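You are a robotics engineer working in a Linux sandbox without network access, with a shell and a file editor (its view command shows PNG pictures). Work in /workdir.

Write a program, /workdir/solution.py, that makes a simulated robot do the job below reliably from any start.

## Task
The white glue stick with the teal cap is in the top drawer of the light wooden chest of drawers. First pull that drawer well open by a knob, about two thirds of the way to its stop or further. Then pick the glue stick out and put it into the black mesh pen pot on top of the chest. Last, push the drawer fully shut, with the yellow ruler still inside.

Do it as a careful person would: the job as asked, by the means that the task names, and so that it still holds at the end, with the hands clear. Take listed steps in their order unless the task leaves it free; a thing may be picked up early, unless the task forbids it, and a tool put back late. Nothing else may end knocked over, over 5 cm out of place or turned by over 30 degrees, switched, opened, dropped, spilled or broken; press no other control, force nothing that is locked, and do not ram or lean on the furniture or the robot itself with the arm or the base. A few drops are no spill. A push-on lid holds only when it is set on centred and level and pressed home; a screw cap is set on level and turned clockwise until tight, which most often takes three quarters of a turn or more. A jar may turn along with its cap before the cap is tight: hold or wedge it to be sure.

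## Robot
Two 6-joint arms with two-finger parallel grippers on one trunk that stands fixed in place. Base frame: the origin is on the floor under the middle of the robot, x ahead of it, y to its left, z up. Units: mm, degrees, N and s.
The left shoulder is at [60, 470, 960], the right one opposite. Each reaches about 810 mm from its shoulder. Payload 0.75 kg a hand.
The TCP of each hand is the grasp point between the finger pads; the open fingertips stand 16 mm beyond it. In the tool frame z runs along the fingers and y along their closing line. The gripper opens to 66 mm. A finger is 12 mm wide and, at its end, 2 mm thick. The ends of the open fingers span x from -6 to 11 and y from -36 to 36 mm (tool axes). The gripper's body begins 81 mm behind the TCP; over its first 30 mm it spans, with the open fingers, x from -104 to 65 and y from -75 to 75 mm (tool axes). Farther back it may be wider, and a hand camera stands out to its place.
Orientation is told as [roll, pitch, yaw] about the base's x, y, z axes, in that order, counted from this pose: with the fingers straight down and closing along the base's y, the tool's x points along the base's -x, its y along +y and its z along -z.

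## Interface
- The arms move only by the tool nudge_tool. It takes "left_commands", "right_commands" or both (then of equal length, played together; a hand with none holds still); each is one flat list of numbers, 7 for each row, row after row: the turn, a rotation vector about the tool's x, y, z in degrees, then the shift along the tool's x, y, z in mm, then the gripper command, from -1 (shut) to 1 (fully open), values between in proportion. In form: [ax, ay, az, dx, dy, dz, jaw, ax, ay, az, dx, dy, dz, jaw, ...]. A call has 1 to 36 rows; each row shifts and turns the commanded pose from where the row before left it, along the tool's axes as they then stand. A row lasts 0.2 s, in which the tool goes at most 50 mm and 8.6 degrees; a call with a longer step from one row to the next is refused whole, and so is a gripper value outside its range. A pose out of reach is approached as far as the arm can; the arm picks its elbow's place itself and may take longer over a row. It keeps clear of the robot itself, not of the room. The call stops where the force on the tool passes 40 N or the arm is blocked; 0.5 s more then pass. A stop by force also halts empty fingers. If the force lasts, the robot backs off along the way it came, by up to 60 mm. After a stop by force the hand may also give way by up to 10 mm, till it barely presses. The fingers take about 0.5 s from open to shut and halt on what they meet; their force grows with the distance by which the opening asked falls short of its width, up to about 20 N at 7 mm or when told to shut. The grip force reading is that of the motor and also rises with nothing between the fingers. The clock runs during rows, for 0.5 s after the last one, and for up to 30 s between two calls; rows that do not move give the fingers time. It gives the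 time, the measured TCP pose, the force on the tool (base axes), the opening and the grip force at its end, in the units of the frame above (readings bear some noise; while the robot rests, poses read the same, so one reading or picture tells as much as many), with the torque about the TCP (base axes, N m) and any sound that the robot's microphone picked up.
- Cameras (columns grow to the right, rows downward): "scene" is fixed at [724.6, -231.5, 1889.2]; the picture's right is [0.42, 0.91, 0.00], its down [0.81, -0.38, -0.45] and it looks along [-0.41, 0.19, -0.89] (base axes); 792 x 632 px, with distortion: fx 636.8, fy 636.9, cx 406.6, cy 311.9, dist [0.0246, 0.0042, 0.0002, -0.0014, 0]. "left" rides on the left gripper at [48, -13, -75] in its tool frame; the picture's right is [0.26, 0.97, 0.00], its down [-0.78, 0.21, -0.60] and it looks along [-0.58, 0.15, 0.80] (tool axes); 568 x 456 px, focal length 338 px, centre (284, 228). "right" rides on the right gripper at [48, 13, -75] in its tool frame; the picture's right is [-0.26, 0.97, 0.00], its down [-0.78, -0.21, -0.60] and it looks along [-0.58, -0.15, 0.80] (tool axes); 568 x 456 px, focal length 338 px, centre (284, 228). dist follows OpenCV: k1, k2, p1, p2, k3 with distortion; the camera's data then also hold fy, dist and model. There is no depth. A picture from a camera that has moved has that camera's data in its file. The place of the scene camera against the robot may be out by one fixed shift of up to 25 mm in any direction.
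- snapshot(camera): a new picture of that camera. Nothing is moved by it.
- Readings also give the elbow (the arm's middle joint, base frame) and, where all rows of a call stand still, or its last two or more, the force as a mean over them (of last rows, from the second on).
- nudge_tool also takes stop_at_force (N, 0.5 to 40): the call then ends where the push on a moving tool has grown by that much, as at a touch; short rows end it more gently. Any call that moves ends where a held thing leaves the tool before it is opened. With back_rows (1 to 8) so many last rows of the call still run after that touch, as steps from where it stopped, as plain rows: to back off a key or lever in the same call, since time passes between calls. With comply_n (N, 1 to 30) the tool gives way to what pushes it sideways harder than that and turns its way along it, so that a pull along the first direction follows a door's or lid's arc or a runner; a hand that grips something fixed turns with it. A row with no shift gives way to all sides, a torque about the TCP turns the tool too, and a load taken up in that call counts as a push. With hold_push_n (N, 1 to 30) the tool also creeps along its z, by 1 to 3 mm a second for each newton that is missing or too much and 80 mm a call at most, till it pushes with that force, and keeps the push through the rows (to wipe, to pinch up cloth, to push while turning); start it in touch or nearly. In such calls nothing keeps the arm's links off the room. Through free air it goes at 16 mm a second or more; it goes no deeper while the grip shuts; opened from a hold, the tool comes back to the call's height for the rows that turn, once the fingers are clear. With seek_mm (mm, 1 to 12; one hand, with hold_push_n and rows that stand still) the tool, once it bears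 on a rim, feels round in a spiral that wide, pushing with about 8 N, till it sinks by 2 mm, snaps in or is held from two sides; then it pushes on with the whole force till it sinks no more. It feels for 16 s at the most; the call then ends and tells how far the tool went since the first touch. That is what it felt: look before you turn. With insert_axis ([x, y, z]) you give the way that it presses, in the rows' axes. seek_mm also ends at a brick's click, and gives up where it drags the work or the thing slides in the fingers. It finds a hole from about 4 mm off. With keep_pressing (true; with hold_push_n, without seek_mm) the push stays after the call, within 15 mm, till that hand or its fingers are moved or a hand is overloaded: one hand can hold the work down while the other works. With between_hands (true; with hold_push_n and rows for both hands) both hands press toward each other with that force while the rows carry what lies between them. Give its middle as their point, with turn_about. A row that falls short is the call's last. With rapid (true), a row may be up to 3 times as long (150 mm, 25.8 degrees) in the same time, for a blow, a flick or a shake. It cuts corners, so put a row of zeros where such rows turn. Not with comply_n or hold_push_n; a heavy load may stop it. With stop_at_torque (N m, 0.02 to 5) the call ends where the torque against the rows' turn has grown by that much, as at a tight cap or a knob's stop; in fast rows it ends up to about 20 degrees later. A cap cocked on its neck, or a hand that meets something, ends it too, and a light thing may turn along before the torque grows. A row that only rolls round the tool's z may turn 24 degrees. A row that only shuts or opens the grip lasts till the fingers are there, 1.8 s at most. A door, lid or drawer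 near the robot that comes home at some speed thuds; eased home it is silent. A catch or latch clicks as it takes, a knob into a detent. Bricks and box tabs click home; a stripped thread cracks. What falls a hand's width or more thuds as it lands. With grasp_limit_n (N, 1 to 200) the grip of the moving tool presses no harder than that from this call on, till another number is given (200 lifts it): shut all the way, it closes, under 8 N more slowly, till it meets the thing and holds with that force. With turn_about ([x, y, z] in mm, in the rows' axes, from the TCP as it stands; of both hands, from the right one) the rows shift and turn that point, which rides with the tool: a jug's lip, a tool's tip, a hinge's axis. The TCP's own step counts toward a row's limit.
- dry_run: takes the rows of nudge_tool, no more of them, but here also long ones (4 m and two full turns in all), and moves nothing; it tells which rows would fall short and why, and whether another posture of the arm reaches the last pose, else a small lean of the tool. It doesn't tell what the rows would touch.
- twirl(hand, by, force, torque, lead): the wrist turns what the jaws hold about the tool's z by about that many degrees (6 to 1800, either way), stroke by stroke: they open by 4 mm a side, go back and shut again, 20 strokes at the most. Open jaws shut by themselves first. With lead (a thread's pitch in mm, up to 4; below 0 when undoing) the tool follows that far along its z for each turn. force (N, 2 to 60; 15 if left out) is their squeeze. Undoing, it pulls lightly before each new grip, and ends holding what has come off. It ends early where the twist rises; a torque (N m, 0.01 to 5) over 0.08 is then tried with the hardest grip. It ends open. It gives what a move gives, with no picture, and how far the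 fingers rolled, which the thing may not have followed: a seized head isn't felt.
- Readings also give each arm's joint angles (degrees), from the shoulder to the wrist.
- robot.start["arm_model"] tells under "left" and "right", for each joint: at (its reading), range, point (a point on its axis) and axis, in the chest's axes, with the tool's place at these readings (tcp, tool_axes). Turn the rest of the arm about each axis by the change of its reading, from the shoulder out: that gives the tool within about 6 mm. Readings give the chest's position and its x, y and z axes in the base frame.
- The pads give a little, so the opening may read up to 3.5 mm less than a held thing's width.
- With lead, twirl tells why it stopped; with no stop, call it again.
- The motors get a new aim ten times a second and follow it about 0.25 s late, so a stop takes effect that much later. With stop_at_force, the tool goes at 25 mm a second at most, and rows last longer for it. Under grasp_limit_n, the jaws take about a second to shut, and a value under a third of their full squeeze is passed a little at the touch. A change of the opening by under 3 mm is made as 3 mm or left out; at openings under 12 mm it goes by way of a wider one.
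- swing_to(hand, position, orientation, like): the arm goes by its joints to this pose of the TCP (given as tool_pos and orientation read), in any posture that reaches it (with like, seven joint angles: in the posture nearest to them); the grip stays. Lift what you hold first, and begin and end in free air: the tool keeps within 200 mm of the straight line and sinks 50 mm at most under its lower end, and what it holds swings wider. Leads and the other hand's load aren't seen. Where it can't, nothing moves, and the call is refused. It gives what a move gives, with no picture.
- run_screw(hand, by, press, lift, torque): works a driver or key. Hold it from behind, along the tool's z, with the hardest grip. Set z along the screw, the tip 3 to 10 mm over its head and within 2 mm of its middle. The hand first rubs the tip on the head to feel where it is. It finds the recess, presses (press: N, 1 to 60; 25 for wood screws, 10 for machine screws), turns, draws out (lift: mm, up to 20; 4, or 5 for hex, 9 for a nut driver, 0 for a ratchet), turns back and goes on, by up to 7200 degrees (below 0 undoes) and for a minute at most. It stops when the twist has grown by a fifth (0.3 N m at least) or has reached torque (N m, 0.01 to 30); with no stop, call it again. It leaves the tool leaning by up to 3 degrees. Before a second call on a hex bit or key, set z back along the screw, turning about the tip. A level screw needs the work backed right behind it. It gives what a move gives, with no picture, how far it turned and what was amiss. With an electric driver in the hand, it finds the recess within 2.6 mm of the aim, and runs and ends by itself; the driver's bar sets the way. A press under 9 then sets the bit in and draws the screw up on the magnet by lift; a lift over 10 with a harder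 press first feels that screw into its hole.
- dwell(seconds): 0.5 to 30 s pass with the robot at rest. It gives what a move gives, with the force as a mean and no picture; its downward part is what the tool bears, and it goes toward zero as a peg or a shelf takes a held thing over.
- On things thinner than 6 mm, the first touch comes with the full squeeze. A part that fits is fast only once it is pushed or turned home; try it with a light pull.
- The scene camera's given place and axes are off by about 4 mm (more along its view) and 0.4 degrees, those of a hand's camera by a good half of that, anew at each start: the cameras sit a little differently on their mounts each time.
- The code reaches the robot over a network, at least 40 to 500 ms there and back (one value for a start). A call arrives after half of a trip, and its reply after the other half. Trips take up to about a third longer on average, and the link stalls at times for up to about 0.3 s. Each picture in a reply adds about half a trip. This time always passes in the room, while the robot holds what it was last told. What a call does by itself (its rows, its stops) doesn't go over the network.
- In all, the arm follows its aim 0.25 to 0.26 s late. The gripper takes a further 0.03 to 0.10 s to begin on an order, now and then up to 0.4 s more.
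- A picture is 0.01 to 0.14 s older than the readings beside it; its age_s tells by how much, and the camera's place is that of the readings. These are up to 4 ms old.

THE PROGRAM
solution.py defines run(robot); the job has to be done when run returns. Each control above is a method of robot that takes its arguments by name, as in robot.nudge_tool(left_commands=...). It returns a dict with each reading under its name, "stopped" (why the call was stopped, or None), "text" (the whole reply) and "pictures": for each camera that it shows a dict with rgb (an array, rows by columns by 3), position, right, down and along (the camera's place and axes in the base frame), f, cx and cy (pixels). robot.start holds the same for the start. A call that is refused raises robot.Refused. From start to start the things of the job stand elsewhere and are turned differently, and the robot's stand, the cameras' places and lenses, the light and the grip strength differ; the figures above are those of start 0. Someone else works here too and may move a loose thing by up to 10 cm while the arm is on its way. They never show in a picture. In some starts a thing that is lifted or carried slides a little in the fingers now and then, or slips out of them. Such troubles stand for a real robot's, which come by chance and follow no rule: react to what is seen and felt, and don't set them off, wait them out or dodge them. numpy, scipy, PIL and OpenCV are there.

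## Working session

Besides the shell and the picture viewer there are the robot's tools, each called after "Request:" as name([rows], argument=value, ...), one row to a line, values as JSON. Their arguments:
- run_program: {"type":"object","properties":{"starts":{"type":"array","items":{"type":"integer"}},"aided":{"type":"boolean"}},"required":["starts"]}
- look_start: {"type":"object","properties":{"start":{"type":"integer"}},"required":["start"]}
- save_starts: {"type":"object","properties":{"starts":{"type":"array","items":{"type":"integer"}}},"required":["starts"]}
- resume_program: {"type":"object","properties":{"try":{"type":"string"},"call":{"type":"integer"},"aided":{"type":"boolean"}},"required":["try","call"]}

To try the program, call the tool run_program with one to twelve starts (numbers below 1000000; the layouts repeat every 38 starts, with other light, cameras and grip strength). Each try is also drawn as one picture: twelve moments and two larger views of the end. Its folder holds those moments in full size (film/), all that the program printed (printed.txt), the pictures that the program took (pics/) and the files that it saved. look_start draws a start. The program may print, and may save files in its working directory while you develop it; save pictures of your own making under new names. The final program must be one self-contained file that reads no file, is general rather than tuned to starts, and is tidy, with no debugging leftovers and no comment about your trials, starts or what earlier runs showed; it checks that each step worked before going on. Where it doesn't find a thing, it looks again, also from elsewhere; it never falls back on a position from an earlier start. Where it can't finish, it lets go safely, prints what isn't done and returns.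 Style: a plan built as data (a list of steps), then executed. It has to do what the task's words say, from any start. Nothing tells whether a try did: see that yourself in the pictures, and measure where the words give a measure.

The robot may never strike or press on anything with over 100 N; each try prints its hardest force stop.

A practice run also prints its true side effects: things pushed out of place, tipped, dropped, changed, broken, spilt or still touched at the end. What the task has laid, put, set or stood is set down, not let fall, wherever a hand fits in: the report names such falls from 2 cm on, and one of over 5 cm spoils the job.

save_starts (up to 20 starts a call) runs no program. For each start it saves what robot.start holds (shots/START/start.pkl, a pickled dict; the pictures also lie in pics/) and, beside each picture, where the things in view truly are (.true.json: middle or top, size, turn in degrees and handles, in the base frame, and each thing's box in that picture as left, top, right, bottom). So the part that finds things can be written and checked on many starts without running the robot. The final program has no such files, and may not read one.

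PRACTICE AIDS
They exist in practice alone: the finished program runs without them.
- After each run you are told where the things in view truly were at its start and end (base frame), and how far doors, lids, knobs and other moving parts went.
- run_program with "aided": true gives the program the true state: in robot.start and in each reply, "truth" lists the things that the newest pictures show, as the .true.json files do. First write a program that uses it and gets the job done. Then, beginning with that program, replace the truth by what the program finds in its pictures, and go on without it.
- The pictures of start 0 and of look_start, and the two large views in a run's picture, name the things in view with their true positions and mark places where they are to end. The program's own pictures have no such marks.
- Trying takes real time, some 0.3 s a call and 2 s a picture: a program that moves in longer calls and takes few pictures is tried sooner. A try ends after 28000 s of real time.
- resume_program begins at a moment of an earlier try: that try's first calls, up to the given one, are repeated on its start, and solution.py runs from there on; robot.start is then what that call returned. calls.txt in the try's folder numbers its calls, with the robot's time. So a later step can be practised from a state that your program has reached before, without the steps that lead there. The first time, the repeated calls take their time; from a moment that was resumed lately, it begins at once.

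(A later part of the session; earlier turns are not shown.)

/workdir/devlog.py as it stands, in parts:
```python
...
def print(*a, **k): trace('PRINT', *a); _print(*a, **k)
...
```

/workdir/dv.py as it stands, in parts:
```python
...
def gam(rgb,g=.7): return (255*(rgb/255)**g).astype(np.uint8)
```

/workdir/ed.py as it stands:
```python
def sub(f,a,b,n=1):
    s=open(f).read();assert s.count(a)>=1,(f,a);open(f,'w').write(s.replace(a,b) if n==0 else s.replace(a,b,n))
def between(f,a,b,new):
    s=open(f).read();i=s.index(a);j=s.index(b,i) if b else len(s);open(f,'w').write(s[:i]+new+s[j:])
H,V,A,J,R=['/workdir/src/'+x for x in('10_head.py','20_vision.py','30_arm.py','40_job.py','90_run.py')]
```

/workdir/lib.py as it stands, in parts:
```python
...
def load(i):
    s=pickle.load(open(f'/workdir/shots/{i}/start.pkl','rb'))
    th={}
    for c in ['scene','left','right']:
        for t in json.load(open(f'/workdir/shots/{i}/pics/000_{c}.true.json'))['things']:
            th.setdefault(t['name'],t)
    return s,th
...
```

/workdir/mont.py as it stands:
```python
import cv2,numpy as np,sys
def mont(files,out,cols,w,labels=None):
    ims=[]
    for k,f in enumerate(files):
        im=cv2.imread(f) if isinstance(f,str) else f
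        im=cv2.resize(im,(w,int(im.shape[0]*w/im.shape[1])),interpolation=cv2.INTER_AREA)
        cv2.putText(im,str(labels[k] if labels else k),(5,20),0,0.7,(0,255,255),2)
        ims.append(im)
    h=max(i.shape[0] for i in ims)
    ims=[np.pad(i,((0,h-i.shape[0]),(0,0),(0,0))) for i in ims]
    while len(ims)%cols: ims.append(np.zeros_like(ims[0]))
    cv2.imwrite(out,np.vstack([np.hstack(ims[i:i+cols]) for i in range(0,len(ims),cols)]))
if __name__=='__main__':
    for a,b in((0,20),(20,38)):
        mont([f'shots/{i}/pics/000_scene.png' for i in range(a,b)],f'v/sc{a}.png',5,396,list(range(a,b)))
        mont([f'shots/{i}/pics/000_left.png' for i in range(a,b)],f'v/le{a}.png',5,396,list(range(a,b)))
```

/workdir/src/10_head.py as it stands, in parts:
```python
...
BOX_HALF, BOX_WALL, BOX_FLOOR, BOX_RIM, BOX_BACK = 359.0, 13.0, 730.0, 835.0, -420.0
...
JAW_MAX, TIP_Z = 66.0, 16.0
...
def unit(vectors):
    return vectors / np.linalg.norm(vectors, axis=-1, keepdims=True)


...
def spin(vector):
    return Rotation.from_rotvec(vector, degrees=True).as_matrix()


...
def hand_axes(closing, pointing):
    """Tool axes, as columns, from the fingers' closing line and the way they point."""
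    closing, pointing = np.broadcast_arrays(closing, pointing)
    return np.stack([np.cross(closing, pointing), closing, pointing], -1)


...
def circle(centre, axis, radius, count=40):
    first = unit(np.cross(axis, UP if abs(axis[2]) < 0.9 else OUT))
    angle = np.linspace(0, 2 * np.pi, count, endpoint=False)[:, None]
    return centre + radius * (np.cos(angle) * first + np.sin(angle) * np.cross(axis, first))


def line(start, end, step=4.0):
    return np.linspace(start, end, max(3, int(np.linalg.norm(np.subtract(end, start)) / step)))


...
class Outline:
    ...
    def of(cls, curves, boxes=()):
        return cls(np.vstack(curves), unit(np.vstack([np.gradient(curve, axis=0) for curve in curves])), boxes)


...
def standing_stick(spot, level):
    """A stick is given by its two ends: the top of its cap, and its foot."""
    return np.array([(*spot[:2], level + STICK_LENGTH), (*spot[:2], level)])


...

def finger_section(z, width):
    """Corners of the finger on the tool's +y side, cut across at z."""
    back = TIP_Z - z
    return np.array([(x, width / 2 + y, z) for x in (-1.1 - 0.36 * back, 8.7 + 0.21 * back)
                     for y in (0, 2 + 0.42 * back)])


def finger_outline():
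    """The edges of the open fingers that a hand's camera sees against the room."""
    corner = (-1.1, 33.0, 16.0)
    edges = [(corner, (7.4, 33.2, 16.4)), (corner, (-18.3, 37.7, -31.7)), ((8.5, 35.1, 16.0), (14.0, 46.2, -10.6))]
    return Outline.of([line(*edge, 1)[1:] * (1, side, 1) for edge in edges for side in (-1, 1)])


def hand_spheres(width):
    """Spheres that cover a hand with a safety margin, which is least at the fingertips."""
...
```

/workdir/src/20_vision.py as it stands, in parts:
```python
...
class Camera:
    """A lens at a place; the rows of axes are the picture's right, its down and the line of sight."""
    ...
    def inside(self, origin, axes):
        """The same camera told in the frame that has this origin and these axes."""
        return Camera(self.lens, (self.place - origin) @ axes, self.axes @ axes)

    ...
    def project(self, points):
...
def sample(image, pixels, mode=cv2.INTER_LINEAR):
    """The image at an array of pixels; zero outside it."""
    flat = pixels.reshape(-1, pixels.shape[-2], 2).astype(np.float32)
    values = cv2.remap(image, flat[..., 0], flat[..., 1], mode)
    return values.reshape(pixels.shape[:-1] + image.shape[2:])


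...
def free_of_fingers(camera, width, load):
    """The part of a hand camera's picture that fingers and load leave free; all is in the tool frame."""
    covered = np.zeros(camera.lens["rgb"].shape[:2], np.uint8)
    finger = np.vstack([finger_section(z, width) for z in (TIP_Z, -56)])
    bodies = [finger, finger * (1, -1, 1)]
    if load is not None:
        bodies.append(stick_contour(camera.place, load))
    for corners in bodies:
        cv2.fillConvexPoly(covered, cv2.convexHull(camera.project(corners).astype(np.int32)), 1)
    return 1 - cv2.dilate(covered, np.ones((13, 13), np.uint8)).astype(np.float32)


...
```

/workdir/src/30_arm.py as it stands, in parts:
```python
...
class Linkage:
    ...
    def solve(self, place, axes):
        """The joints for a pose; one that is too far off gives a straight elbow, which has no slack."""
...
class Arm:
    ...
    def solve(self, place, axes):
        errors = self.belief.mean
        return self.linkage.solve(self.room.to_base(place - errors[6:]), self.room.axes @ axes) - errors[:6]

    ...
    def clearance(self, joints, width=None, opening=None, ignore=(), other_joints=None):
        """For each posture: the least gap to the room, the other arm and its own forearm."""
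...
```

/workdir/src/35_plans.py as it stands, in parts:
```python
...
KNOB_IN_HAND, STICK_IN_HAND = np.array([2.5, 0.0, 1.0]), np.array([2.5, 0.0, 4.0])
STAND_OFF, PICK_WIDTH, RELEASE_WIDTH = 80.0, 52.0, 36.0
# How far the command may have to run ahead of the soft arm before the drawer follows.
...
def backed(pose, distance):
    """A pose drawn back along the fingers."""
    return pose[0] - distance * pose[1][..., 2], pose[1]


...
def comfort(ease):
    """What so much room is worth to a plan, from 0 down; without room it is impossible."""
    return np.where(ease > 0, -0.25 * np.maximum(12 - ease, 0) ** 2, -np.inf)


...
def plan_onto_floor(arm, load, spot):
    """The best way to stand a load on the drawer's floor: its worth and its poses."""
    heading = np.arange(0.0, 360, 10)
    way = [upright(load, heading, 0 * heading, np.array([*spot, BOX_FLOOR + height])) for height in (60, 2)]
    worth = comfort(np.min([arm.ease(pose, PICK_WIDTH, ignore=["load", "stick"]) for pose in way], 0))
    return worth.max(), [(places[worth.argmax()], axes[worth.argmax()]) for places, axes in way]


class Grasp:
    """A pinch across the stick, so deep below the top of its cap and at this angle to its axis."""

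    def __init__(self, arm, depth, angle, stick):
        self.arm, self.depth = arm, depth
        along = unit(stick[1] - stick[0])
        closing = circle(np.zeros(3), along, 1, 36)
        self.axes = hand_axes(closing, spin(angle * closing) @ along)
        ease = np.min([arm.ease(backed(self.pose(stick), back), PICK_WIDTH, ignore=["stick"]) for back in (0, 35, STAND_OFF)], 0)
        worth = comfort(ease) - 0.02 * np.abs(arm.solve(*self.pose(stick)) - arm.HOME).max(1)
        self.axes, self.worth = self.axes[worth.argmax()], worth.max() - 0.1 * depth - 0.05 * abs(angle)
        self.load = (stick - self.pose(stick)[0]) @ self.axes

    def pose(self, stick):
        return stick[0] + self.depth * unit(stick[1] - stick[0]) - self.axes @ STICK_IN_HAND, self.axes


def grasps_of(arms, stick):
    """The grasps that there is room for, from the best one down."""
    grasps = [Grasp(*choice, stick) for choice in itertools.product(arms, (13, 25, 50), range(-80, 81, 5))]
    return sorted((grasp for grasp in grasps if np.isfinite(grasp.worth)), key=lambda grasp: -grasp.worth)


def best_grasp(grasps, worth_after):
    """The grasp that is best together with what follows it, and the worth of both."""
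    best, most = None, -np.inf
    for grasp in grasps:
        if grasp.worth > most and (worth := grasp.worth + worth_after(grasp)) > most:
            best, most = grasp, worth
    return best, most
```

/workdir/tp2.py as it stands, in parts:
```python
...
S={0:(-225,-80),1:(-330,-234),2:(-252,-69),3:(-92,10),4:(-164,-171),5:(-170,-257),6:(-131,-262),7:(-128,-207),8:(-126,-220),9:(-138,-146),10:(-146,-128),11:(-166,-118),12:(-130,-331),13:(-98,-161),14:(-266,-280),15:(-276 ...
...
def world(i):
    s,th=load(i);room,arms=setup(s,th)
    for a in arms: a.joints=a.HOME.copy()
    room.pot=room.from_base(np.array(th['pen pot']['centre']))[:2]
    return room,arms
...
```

```bash
cd /workdir; cat > t42.py <<'E'
from dv import *
D=pickle.load(open('runs/015_start5/hand.pkl','rb'));ims=[]
for d in D:
    cam=Camera.of(d['raw']).inside(*d['pose']);k=np.abs(cam.axes[2]).argmax();a=1-k
    A,Z=np.meshgrid(np.arange(-130,130,.5),np.arange(40,-260,-.5))
    P=np.zeros(A.shape+(3,));P[...,a]=A;P[...,2]=Z
    uv=cam.project(P);im=sample(gam(d['raw']['rgb'],.5),uv)[...,::-1].copy()
    for x in range(-120,121,20): cv2.line(im,((x+130)*2,0),((x+130)*2,600),(0,255,255) if x%100==0 else (200,120,0),1)
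    for z in range(40,-260,-20): cv2.line(im,(0,(40-z)*2),(520,(40-z)*2),(0,255,255) if z%100==0 else (200,120,0),1)
    im=(.35*im+.65*sample(gam(d['raw']['rgb'],.5),uv)[...,::-1]).astype(np.uint8)
    C,R=hand_spheres(d['w'])
    for c,r in zip(C,R): cv2.circle(im,(int((c[a]+130)*2),int((40-c[2])*2)),int(2*r),(0,200,0),1)
    ims.append(im);print(cam.place,d['w'])
mont(ims,'v/a.png',4,480,[f"{d['w']}" for d in D])
E
python3 t42.py
```

```text
[-758.7   -7.3  -83.1] 66.0
[-758.3   -9.4  -80.6] 35.9
[-758.7  -10.9  -80.4] 9.9
[-25.5 763.  -86.6] 66.0
[  22.4 -762.6  -85.5] 35.9
[709.3 281.5 -85.6] 66.0
[709.6 280.4 -84.9] 35.9
```

View /workdir/v/a.png

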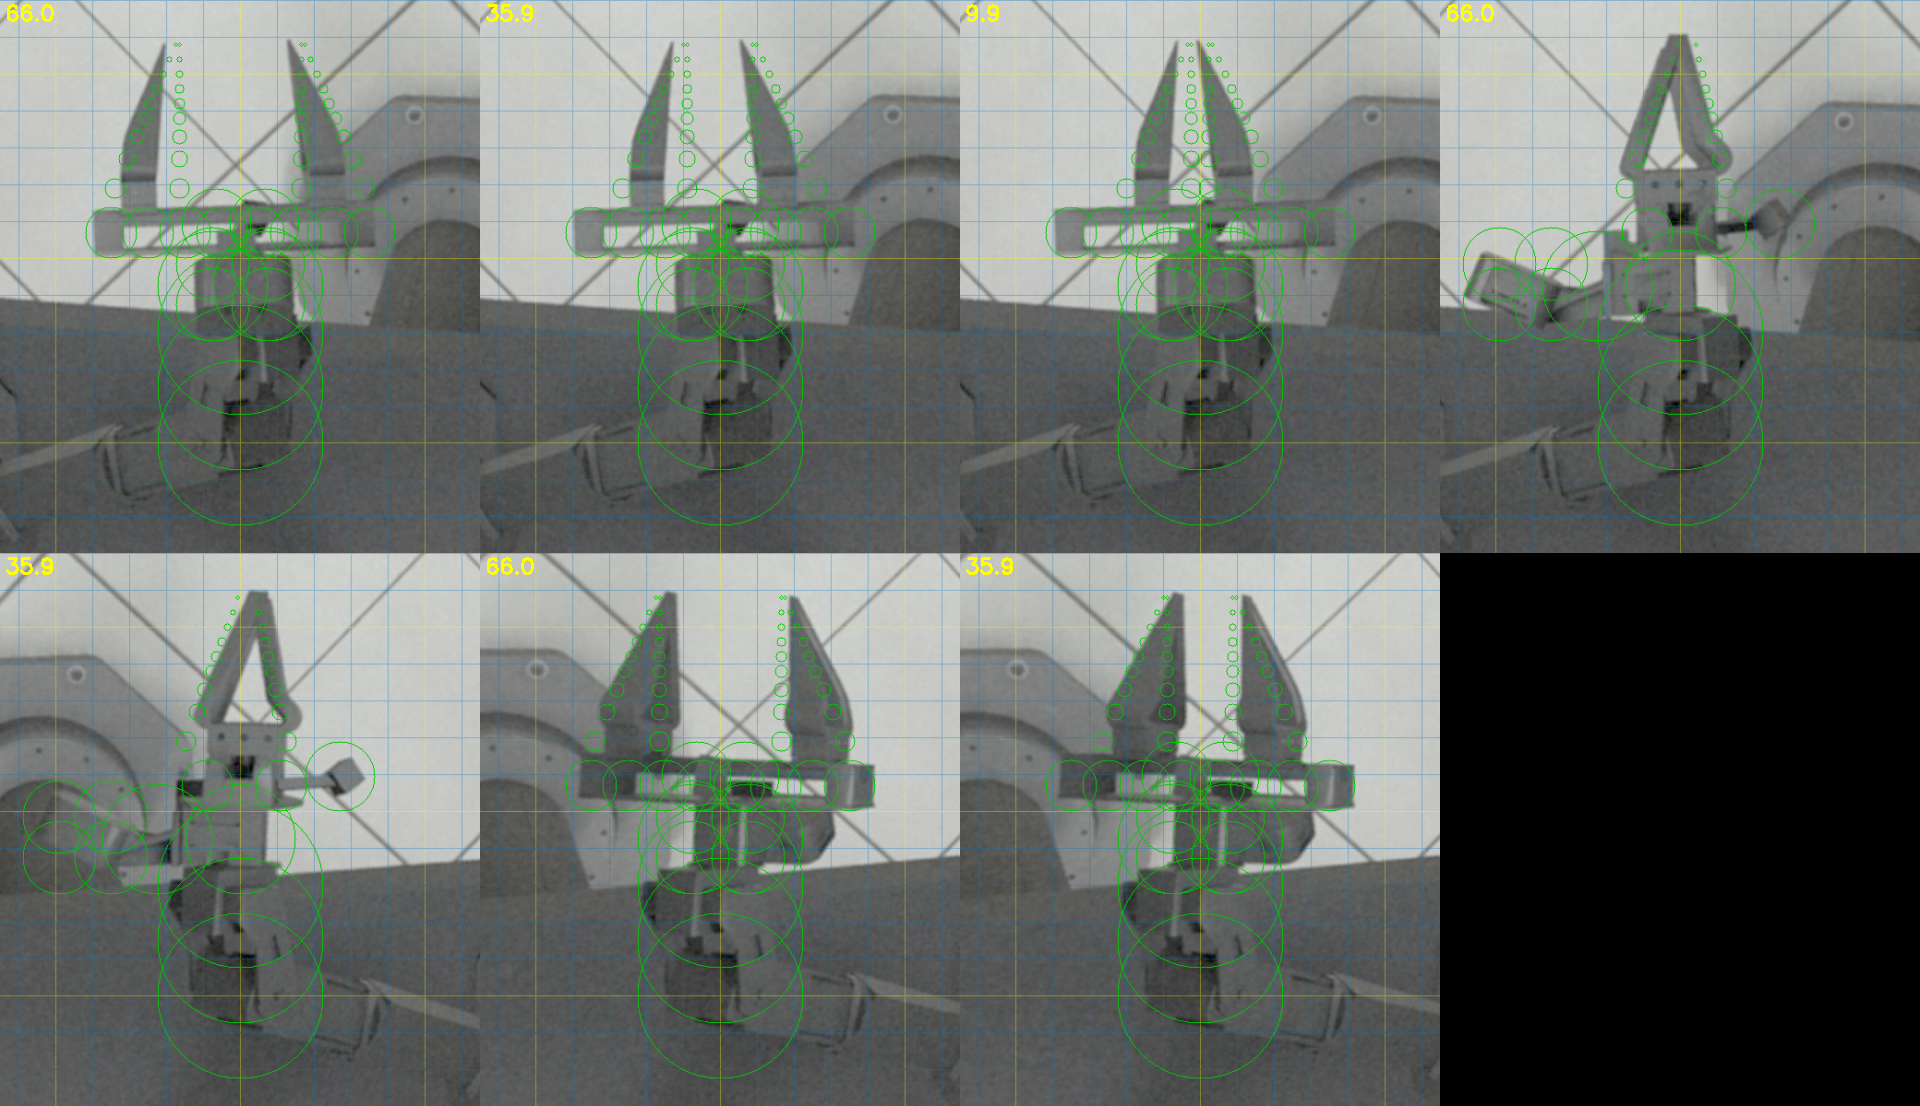

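```bash
cd /workdir; python3 - <<'E'
from ed import *
P='/workdir/src/35_plans.py'
between(H,"def finger_section","def finger_outline",'''def finger_section(z, width):
    """Corners of the finger on the tool's +y side, cut across at z."""
    back = min(TIP_Z - z, 64)
    return np.array([(x, width / 2 + y, z) for x in (-1.1 - 0.38 * back, 8.7 + 0.24 * back)
                     for y in (0, 2 + 0.42 * min(back, 48))])


''')
sub(V,"for z in (TIP_Z, -56)","for z in (TIP_Z, -32, -48, -58)")
between(P,"class Grasp:","def best_grasp",'''class Grasp:
    """A pinch across the stick, so deep below the top of its cap and at this angle to its axis.

    The fingers come open to this width, from the side that has most room.
    """

    def __init__(self, arm, width, depth, angle, stick):
        self.arm, self.width, self.depth = arm, width, depth
        along = unit(stick[1] - stick[0])
        closing = circle(np.zeros(3), along, 1, 72)
        self.axes = hand_axes(closing, spin(angle * closing) @ along)
        ease = np.min([arm.ease(backed(self.pose(stick), back), width, ignore=["stick"]) for back in (0, 35, STAND_OFF)], 0)
        worth = comfort(ease) - 0.02 * np.abs(arm.solve(*self.pose(stick)) - arm.HOME).max(1)
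        self.axes = self.axes[worth.argmax()]
        self.worth = worth.max() - 0.1 * depth - 0.05 * abs(angle) - 0.03 * (PICK_WIDTHS[0] - width) ** 2
        self.load = (stick - self.pose(stick)[0]) @ self.axes

    def pose(self, stick):
        return stick[0] + self.depth * unit(stick[1] - stick[0]) - self.axes @ STICK_IN_HAND, self.axes


def grasps_of(arms, stick):
    """The grasps that there is room for, from the best one down."""
    grasps = [Grasp(*choice, stick) for choice in itertools.product(arms, PICK_WIDTHS, (13, 25, 50), range(-80, 81, 5))]
    return sorted((grasp for grasp in grasps if np.isfinite(grasp.worth)), key=lambda grasp: -grasp.worth)


''')
sub(P,"STAND_OFF, PICK_WIDTH, RELEASE_WIDTH = 80.0, 52.0, 36.0","STAND_OFF, PICK_WIDTHS, RELEASE_WIDTH = 80.0, (52.0, 41.0, 34.0), 36.0")
sub(P,"arm.ease(pose, PICK_WIDTH, ignore=[\"load\"","arm.ease(pose, PICK_WIDTHS[0], ignore=[\"load\"")
E
cat > tp4.py <<'E'
from tp2 import *
for spec in sys.argv[1:]:
    i,t=map(int,spec.split(':'))
    room,arms=world(i);room.opening=t;room.stick=standing_stick(np.add(S[i],(t,0)),BOX_FLOOR);t0=time.time()
    G=grasps_of(arms,room.stick);print(spec,len(G),f'{time.time()-t0:.0f}s')
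    for g in G[:3]: a=g.arm;q=a.solve(*g.pose(room.stick));print('   ',a.side,round(g.worth),g.width,g.depth,'z',(10*g.axes[:,2]).round(1),'x',(10*g.axes[:,0]).round(1),'cl',a.clearance(q,g.width,ignore=['stick']).round(1),q.round())
E
export OMP_NUM_THREADS=1; (python3 tp4.py 15:328 15:343 19:275 19:220 19:330 1:227 > v/a.txt & python3 tp4.py 36:275 36:225 12:275 2:227 3:275 3:330 23:275 23:330 > v/b.txt; wait); cat v/a.txt v/b.txt
```

```text
15:328 0 8s
15:343 12 8s
    left -37 41.0 50 z [-1.1 -4.1 -9.1] x [-2.3 -8.8  4.2] cl 1.9 [ 32.  57.  55. -11.  90. -25.]
    left -39 34.0 50 z [-1.1 -4.1 -9.1] x [-2.3 -8.8  4.2] cl 2.8 [ 32.  57.  55. -11.  90. -25.]
    left -39 52.0 13 z [-1.1 -4.1 -9.1] x [-2.3 -8.8  4.2] cl 0.2 [ 32.  53.  55. -11.  94. -26.]
19:275 9 11s
    left -40 34.0 13 z [ 4.1 -4.1 -8.2] x [ 5.8 -5.8  5.7] cl 1.9 [40. 54. 57. 22. 97. 37.]
    left -42 34.0 13 z [ 3.2 -3.8 -8.7] x [ 5.6 -6.6  5. ] cl 1.3 [41. 52. 60. 17. 93. 33.]
    left -44 34.0 13 z [ 4.1 -4.1 -8.2] x [-5.8  5.8 -5.7] cl 1.4 [  40.   53.   59.   22.   96. -143.]
19:220 3 10s
    left -48 34.0 13 z [ 2.7 -3.2 -9.1] x [ 5.8 -6.9  4.2] cl 0.3 [36. 49. 63. 13. 90. 29.]
    left -49 34.0 13 z [ 3.5 -3.5 -8.7] x [-6.1  6.1 -5. ] cl 0.4 [  35.   51.   61.   17.   93. -148.]
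    left -51 34.0 13 z [ 2.7 -3.2 -9.1] x [-5.8  6.9 -4.2] cl 0.1 [  37.   48.   64.   13.   89. -151.]
19:330 13 13s
    left -40 34.0 13 z [ 4.1 -4.1 -8.2] x [ 5.8 -5.8  5.7] cl 1.9 [45. 53. 59. 24. 94. 41.]
    left -41 34.0 13 z [ 3.7 -4.4 -8.2] x [-5.3  6.3 -5.7] cl 2.0 [  46.   54.   57.   22.   97. -142.]
    left -42 34.0 13 z [ 3.2 -3.8 -8.7] x [ 5.6 -6.6  5. ] cl 1.3 [47. 51. 60. 20. 91. 38.]
1:227 0 9s
36:275 3 11s
    right -29 52.0 13 z [ 1.7  0.  -9.8] x [9.8 0.  1.7] cl 1.9 [48. 51. 55.  1. 83.  3.]
    right -32 41.0 13 z [ 1.7  0.  -9.8] x [9.8 0.  1.7] cl 1.9 [48. 51. 55.  1. 83.  3.]
    right -38 34.0 13 z [ 1.7  0.  -9.8] x [9.8 0.  1.7] cl 1.9 [48. 51. 55.  1. 83.  3.]
36:225 0 10s
12:275 48 11s
    left -19 52.0 13 z [ 0.  -2.6 -9.7] x [ 0.  -9.7  2.6] cl 4.0 [43. 33. 91. -1. 71. -2.]
    left -19 52.0 13 z [ 0.  -3.4 -9.4] x [ 0.  -9.4  3.4] cl 4.1 [43. 37. 86. -1. 78. -2.]
    left -20 52.0 25 z [ 0.  -3.4 -9.4] x [ 0.  -9.4  3.4] cl 4.1 [43. 38. 86. -1. 76. -2.]
2:227 51 5s
    right -11 52.0 13 z [-8.1 -3.  -5. ] x [ 4.7  1.7 -8.7] cl 7.7 [  38.   57.   64.   86.   23. -100.]
    right -12 52.0 25 z [-7.7 -2.8 -5.7] x [ 5.4  2.  -8.2] cl 7.6 [ 38.  58.  61.  68.  23. -83.]
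    right -12 41.0 13 z [-8.1 -3.  -5. ] x [ 4.7  1.7 -8.7] cl 8.9 [  38.   57.   64.   86.   23. -100.]
3:275 9 4s
    right -14 52.0 13 z [-1.7 -0.  -9.8] x [-9.8 -0.   1.7] cl 6.2 [ 27.  59.  39.   3.  72. 161.]
    right -17 41.0 13 z [-1.7 -0.  -9.8] x [-9.8 -0.   1.7] cl 6.2 [ 27.  59.  39.   3.  72. 161.]
    right -19 52.0 25 z [-1.7 -0.  -9.8] x [-9.8 -0.   1.7] cl 4.8 [ 27.  60.  40.   3.  70. 161.]
3:330 34 6s
    right -4 52.0 13 z [  0.   0. -10.] x [-10.   -0.9  -0. ] cl 13.4 [ 26.  53.  51.   0.  76. 156.]
    right -8 41.0 13 z [  0.   0. -10.] x [-10.   -0.9  -0. ] cl 13.8 [ 26.  53.  51.   0.  76. 156.]
    right -8 52.0 13 z [ -0.9  -0.  -10. ] x [-10.   -0.    0.9] cl 11.6 [ 25.  49.  60.   2.  67. 160.]
23:275 0 3s
23:330 15 4s
    right -13 52.0 13 z [-2.6  2.2 -9.4] x [ 7.2 -6.  -3.4] cl 6.2 [ 38.  60.  40. -12.  63.  37.]
    right -16 41.0 13 z [-2.6  2.2 -9.4] x [ 7.2 -6.  -3.4] cl 6.2 [ 38.  60.  40. -12.  63.  37.]
    right -22 34.0 13 z [-2.6  2.2 -9.4] x [ 7.2 -6.  -3.4] cl 6.2 [ 38.  60.  40. -12.  63.  37.]
```

```bash
cd /workdir; ls; wc -l src/*; cat build.sh; cat ed.py; cat src/10_head.py
```

```text
base.py
build.sh
devlog.py
ds.py
dv.py
ed.py
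fit.py
fits4.pkl
kin.py
lib.py
mont.py
ov.py
pics
probe1.py
probe2.py
runs
shots
solution.py
src
src_ctx3
start0
startfits.pkl
t1.py
t10.py
t11.py
t12.py
t13.py
t14.py
t15.py
t16.py
t17.py
t18.py
t19.py
t2.py
t20.py
t21.py
t3.py
t30.py
t31.py
t32.py
t33.py
t34.py
t35.py
t36.py
t37.py
t38.py
t39.py
t4.py
t40.py
t41.py
t42.py
t5.py
t6.py
t7.py
t8.py
t9.py
tab.py
tp1.py
tp2.py
tp3.py
tp4.py
tv1.py
v
  252 src/10_head.py
  336 src/20_vision.py
  317 src/30_arm.py
  121 src/35_plans.py
  193 src/40_job.py
   28 src/90_run.py
 1247 total
#!/bin/bash
# build.sh [dev]
cd /workdir
python3 - "$1" <<'PY'
import glob,sys
s='\n\n\n'.join(open(f).read().strip('\n') for f in sorted(glob.glob('src/*.py')))+'\n'
if sys.argv[1]=='dev': s+='\n\n'+open('devlog.py').read()
open('solution.py','w').write(s);compile(s,'solution.py','exec');print(len(s.splitlines()),'lines')
PY
def sub(f,a,b,n=1):
    s=open(f).read();assert s.count(a)>=1,(f,a);open(f,'w').write(s.replace(a,b) if n==0 else s.replace(a,b,n))
def between(f,a,b,new):
    s=open(f).read();i=s.index(a);j=s.index(b,i) if b else len(s);open(f,'w').write(s[:i]+new+s[j:])
H,V,A,J,R=['/workdir/src/'+x for x in('10_head.py','20_vision.py','30_arm.py','40_job.py','90_run.py')]
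"""Open the top drawer, move the glue stick from it into the pen pot, and shut the drawer.

Places are kept in the chest's frame: its origin is on the floor, midway under the two knobs of the
shut top drawer; u points the way the drawers open, v to the right of someone facing them, z up.
The arms truly stand a few degrees off their readings, so every picture from a hand is first matched
to an edge model of the chest. That gives the joints' errors and the drawer's opening.
Units: mm and degrees.
"""
import itertools

import cv2
import numpy as np
from scipy.optimize import least_squares
from scipy.sparse.csgraph import dijkstra
from scipy.spatial.transform import Rotation

OUT, SIDEWAYS, UP = np.eye(3)

# The chest of drawers.
TOP_FRONT, TOP_BACK, TOP_HALF, TOP_UNDER, TOP_Z = -9.0, -459.0, 400.0, 882.0, 900.0
FACE_U, FACE_BACK, FACE_HALF, FACE_LOW, FACE_HIGH = -23.0, -41.0, 387.0, 693.0, 876.0
BOX_HALF, BOX_WALL, BOX_FLOOR, BOX_RIM, BOX_BACK = 359.0, 13.0, 730.0, 835.0, -420.0
KNOB_V, KNOB_RADIUS, DRAWER_TRAVEL = 201.0, 17.0, 343.0
KNOB_PROFILE = [(-3.0, 16.2), (1.7, KNOB_RADIUS), (7.2, 13.2)]
KNOB_HEIGHTS, SEAM_HEIGHTS = (786.0, 597.0, 395.0, 181.0), (694.0, 500.0, 290.0, 72.0)

# The pen pot and the glue stick.
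POT_RADIUS, POT_BAND, POT_FLOOR, POT_RIM = 40.0, 6.0, 905.0, 998.0
STICK_LENGTH, STICK_RADIUS, CAP_LENGTH = 97.0, 12.2, 38.0

# The robot: the plate that carries the arms (base frame), and the hands (tool frame).
PLATE = np.array([[-242.0, -600.0, 773.0], [174.0, 600.0, 835.0]])
JAW_MAX, TIP_Z = 66.0, 16.0

# A picture shows the chest where about so many points of its outline lie on edges.
GOOD_MATCH = 20


class Failure(Exception):
    """A step that did not work and cannot be mended."""


# ---------------------------------------------------------------- geometry

def unit(vectors):
    return vectors / np.linalg.norm(vectors, axis=-1, keepdims=True)


def about(axis, degrees):
    """Rotation matrices about coordinate axis 0, 1 or 2, for one angle or an array of them."""
    angle = np.radians(degrees)
    i, j = (axis + 1) % 3, (axis + 2) % 3
    matrix = np.zeros(np.shape(angle) + (3, 3))
    matrix[..., axis, axis] = 1
    matrix[..., i, i] = matrix[..., j, j] = np.cos(angle)
    matrix[..., j, i] = np.sin(angle)
    matrix[..., i, j] = -np.sin(angle)
    return matrix


def spin(vector):
    return Rotation.from_rotvec(vector, degrees=True).as_matrix()


def spin_of(matrix):
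    return Rotation.from_matrix(matrix).as_rotvec(degrees=True)


def turned(matrices, vectors):
    return np.einsum("...ij,...j->...i", matrices, vectors)


def hand_axes(closing, pointing):
    """Tool axes, as columns, from the fingers' closing line and the way they point."""
    closing, pointing = np.broadcast_arrays(closing, pointing)
    return np.stack([np.cross(closing, pointing), closing, pointing], -1)


def straight(start, end, count):
    """Poses along a straight line, without the first."""
    share = np.arange(1, count + 1)[:, None] / count
    return start[0] + share * (end[0] - start[0]), start[1] @ spin(share * spin_of(start[1].T @ end[1]))


def combinations(*ranges):
    """Every choice of one number from each range, as rows."""
    return np.array(list(itertools.product(*ranges)), float)


def circle(centre, axis, radius, count=40):
    first = unit(np.cross(axis, UP if abs(axis[2]) < 0.9 else OUT))
    angle = np.linspace(0, 2 * np.pi, count, endpoint=False)[:, None]
    return centre + radius * (np.cos(angle) * first + np.sin(angle) * np.cross(axis, first))


def line(start, end, step=4.0):
    return np.linspace(start, end, max(3, int(np.linalg.norm(np.subtract(end, start)) / step)))


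def box_distance(points, box):
    beyond = np.maximum(box[0] - points, points - box[1])
    return np.sqrt((np.maximum(beyond, 0) ** 2).sum(-1)) + np.minimum(beyond.max(-1), 0)


def segment_distance(points, start, end):
    along = end - start
    share = np.clip(((points - start) * along).sum(-1) / (along ** 2).sum(-1), 0, 1)
    return np.linalg.norm(points - start - share[..., None] * along, axis=-1)


def hidden(points, eye, boxes):
    """Which points lie behind one of the boxes, as seen from the eye."""
    if not len(boxes):
        return np.zeros(len(points), bool)
    ray = (eye - points)[:, None] + 1e-9
    low = (boxes[:, 0] + 0.7 - points[:, None]) / ray
    high = (boxes[:, 1] - 0.7 - points[:, None]) / ray
    enter, leave = np.minimum(low, high).max(2), np.maximum(low, high).min(2)
    return ((enter < leave) & (leave > 0) & (enter < 1)).any(1)


# ---------------------------------------------------------------- shapes

class Outline:
    """The edges of a thing as points with their directions, and the boxes that may hide them."""

    def __init__(self, points, tangents, boxes):
        self.points, self.tangents, self.boxes = points, tangents, boxes

    @classmethod
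    def of(cls, curves, boxes=()):
        return cls(np.vstack(curves), unit(np.vstack([np.gradient(curve, axis=0) for curve in curves])), boxes)


def silhouette(eye, centre, axis, profile, count=80):
    """The contour of a convex turned body, whose profile lists places along the axis with their radii."""
    sight = unit(centre - eye)
    normals = circle(np.zeros(3), sight, 1, 72)
    radial = unit(normals - np.outer(normals @ axis, axis) + 1e-9)
    corners = np.array([centre - eye + height * axis + radius * radial for height, radius in profile])
    outermost = ((corners * normals).sum(-1) / (corners @ sight)).argmax(0)
    loop = corners[outermost, np.arange(len(normals))][[*range(len(normals)), 0]]
    run = np.append(0, np.cumsum(np.linalg.norm(np.diff(loop / (loop @ sight)[:, None], axis=0), axis=1)))
    return eye + np.column_stack([np.interp(np.arange(count) / count * run[-1], run, part) for part in loop.T])


def chest_frame(place):
    """Origin and axes, in the base frame, of a chest that stands at (x, y, heading)."""
    return np.array([place[0], place[1], 0]), about(2, place[2])


def knob_centres(opening):
    """The middles of the knobs' heads, from the top left one on."""
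    return np.array([(opening * (z == KNOB_HEIGHTS[0]), v, z) for z in KNOB_HEIGHTS for v in (-KNOB_V, KNOB_V)])


def chest_boxes(opening):
    back = FACE_BACK + opening
    return np.array([
        [(TOP_BACK, -TOP_HALF, TOP_UNDER), (TOP_FRONT, TOP_HALF, TOP_Z)],
        [(TOP_BACK, -FACE_HALF, 0), (FACE_U, FACE_HALF, SEAM_HEIGHTS[0])],
        [(TOP_BACK, -FACE_HALF, 0), (FACE_BACK, -BOX_HALF, TOP_UNDER)],
        [(TOP_BACK, BOX_HALF, 0), (FACE_BACK, FACE_HALF, TOP_UNDER)],
        [(back, -FACE_HALF, FACE_LOW), (FACE_U + opening, FACE_HALF, FACE_HIGH)],
        [(BOX_BACK, -BOX_HALF, BOX_FLOOR - 20), (back, BOX_HALF, BOX_FLOOR)],
        [(back - BOX_WALL, -BOX_HALF, BOX_FLOOR), (back, BOX_HALF, BOX_RIM)],
        [(BOX_BACK, -BOX_HALF, BOX_FLOOR), (back, BOX_WALL - BOX_HALF, BOX_RIM)],
        [(BOX_BACK, BOX_HALF - BOX_WALL, BOX_FLOOR), (back, BOX_HALF, BOX_RIM)],
    ])


class ChestOutline:
    """The chest's edges as seen from near the eye, with the top drawer at about this opening."""

    def __init__(self, eye, opening):
        def across(u, half, z):
            return line((u, -half, z), (u, half, z))

        knobs = [silhouette(eye, centre, OUT, KNOB_PROFILE) for centre in knob_centres(opening)]
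        fixed = knobs[2:] + [across(FACE_U, FACE_HALF, z) for z in SEAM_HEIGHTS[:0:-1]]
        fixed += [across(u, TOP_HALF, z) for u, z in ((TOP_FRONT, TOP_Z), (TOP_FRONT, TOP_UNDER), (TOP_BACK, TOP_Z))]
        moving = [knob - opening * OUT for knob in knobs[:2]]
        moving += [across(u, FACE_HALF, z) for u, z in ((FACE_U, FACE_HIGH), (FACE_U, FACE_LOW), (FACE_BACK, FACE_HIGH))]
        for side in (-1, 1):
            top, face = side * TOP_HALF, side * FACE_HALF
            fixed += [line((TOP_FRONT, top, TOP_Z), (TOP_BACK, top, TOP_Z)),
                      line((TOP_FRONT, top, TOP_Z), (TOP_FRONT, top, TOP_UNDER), 2),
                      line((FACE_U, face, SEAM_HEIGHTS[-1]), (FACE_U, face, SEAM_HEIGHTS[0]))]
            moving += [line((FACE_U, face, FACE_LOW), (FACE_U, face, FACE_HIGH)),
                       line((FACE_U, face, FACE_HIGH), (FACE_BACK, face, FACE_HIGH), 2),
                       line((FACE_BACK, side * BOX_HALF, BOX_RIM), (BOX_BACK, side * BOX_HALF, BOX_RIM))]
        self.shut = Outline.of(fixed + moving)
        self.slide = np.outer(np.arange(len(self.shut.points)) >= sum(map(len, fixed)), OUT)

    def at(self, opening):
        return Outline(self.shut.points + opening * self.slide, self.shut.tangents, chest_boxes(opening))


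def plate_outline(eye):
    """The edges at which the robot's plate stands against the floor."""
    (x0, y0, z0), (x1, y1, z1) = PLATE
    corners = [(x0, y0), (x1, y0), (x1, y1), (x0, y1)]
    edges = [line((*corners[k - 1], z), (*corners[k], z), 8) for k in range(4) for z in (z0, z1)]
    return Outline.of([edge for edge in edges if hidden(2 * edge - eye, eye, PLATE[None]).mean() < 0.5])


def pot_outline(centre):
    return Outline.of([circle(np.array([*centre, z]), UP, POT_RADIUS, 90) for z in (TOP_Z, POT_RIM)])


def standing_stick(spot, level):
    """A stick is given by its two ends: the top of its cap, and its foot."""
    return np.array([(*spot[:2], level + STICK_LENGTH), (*spot[:2], level)])


def lying_stick(cap_and_heading, level):
    u, v, heading = cap_and_heading
    return (u, v, level + STICK_RADIUS) + np.outer((0, STICK_LENGTH) - np.array(CAP_LENGTH / 2), about(2, heading)[:, 0])


def stick_contour(eye, stick, length=STICK_LENGTH):
    """The contour of so much of a stick, counted from the top of its cap."""
    profile = [(0, 0.6 * STICK_RADIUS), (2.5, STICK_RADIUS), (length, STICK_RADIUS)]
    return silhouette(eye, stick[0], unit(stick[1] - stick[0]), profile)


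def finger_section(z, width):
    """Corners of the finger on the tool's +y side, cut across at z."""
    back = min(TIP_Z - z, 64)
    return np.array([(x, width / 2 + y, z) for x in (-1.1 - 0.38 * back, 8.7 + 0.24 * back)
                     for y in (0, 2 + 0.42 * min(back, 48))])


def finger_outline():
    """The edges of the open fingers that a hand's camera sees against the room."""
    corner = (-1.1, 33.0, 16.0)
    edges = [(corner, (7.4, 33.2, 16.4)), (corner, (-18.3, 37.7, -31.7)), ((8.5, 35.1, 16.0), (14.0, 46.2, -10.6))]
    return Outline.of([line(*edge, 1)[1:] * (1, side, 1) for edge in edges for side in (-1, 1)])


def hand_spheres(width):
    """Spheres that cover a hand with a safety margin, which is least at the fingertips."""
    parts = [(finger_section(z, width) * (1, side, 1), 1 + (TIP_Z - z) / 16)
             for z in (TIP_Z, 8, 0, -8, -16, -24, -34, -46, -62) for side in (-1, 1)]
    parts += [(combinations((-18, 22), range(-70, 71, 20), (-86,)), 14),
              (combinations((-98, -70), (-15, 15), (-103, -125)), 20),
              (combinations((54,), (-13, 13), (-81,)), 19),
              (combinations((-45, 0), (-15, 15), (-115,)), 30),
              (combinations((0,), (0,), (-140, -170, -200)), 45)]
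    return np.vstack([p for p, _ in parts]), np.concatenate([np.full(len(p), float(r)) for p, r in parts])
```

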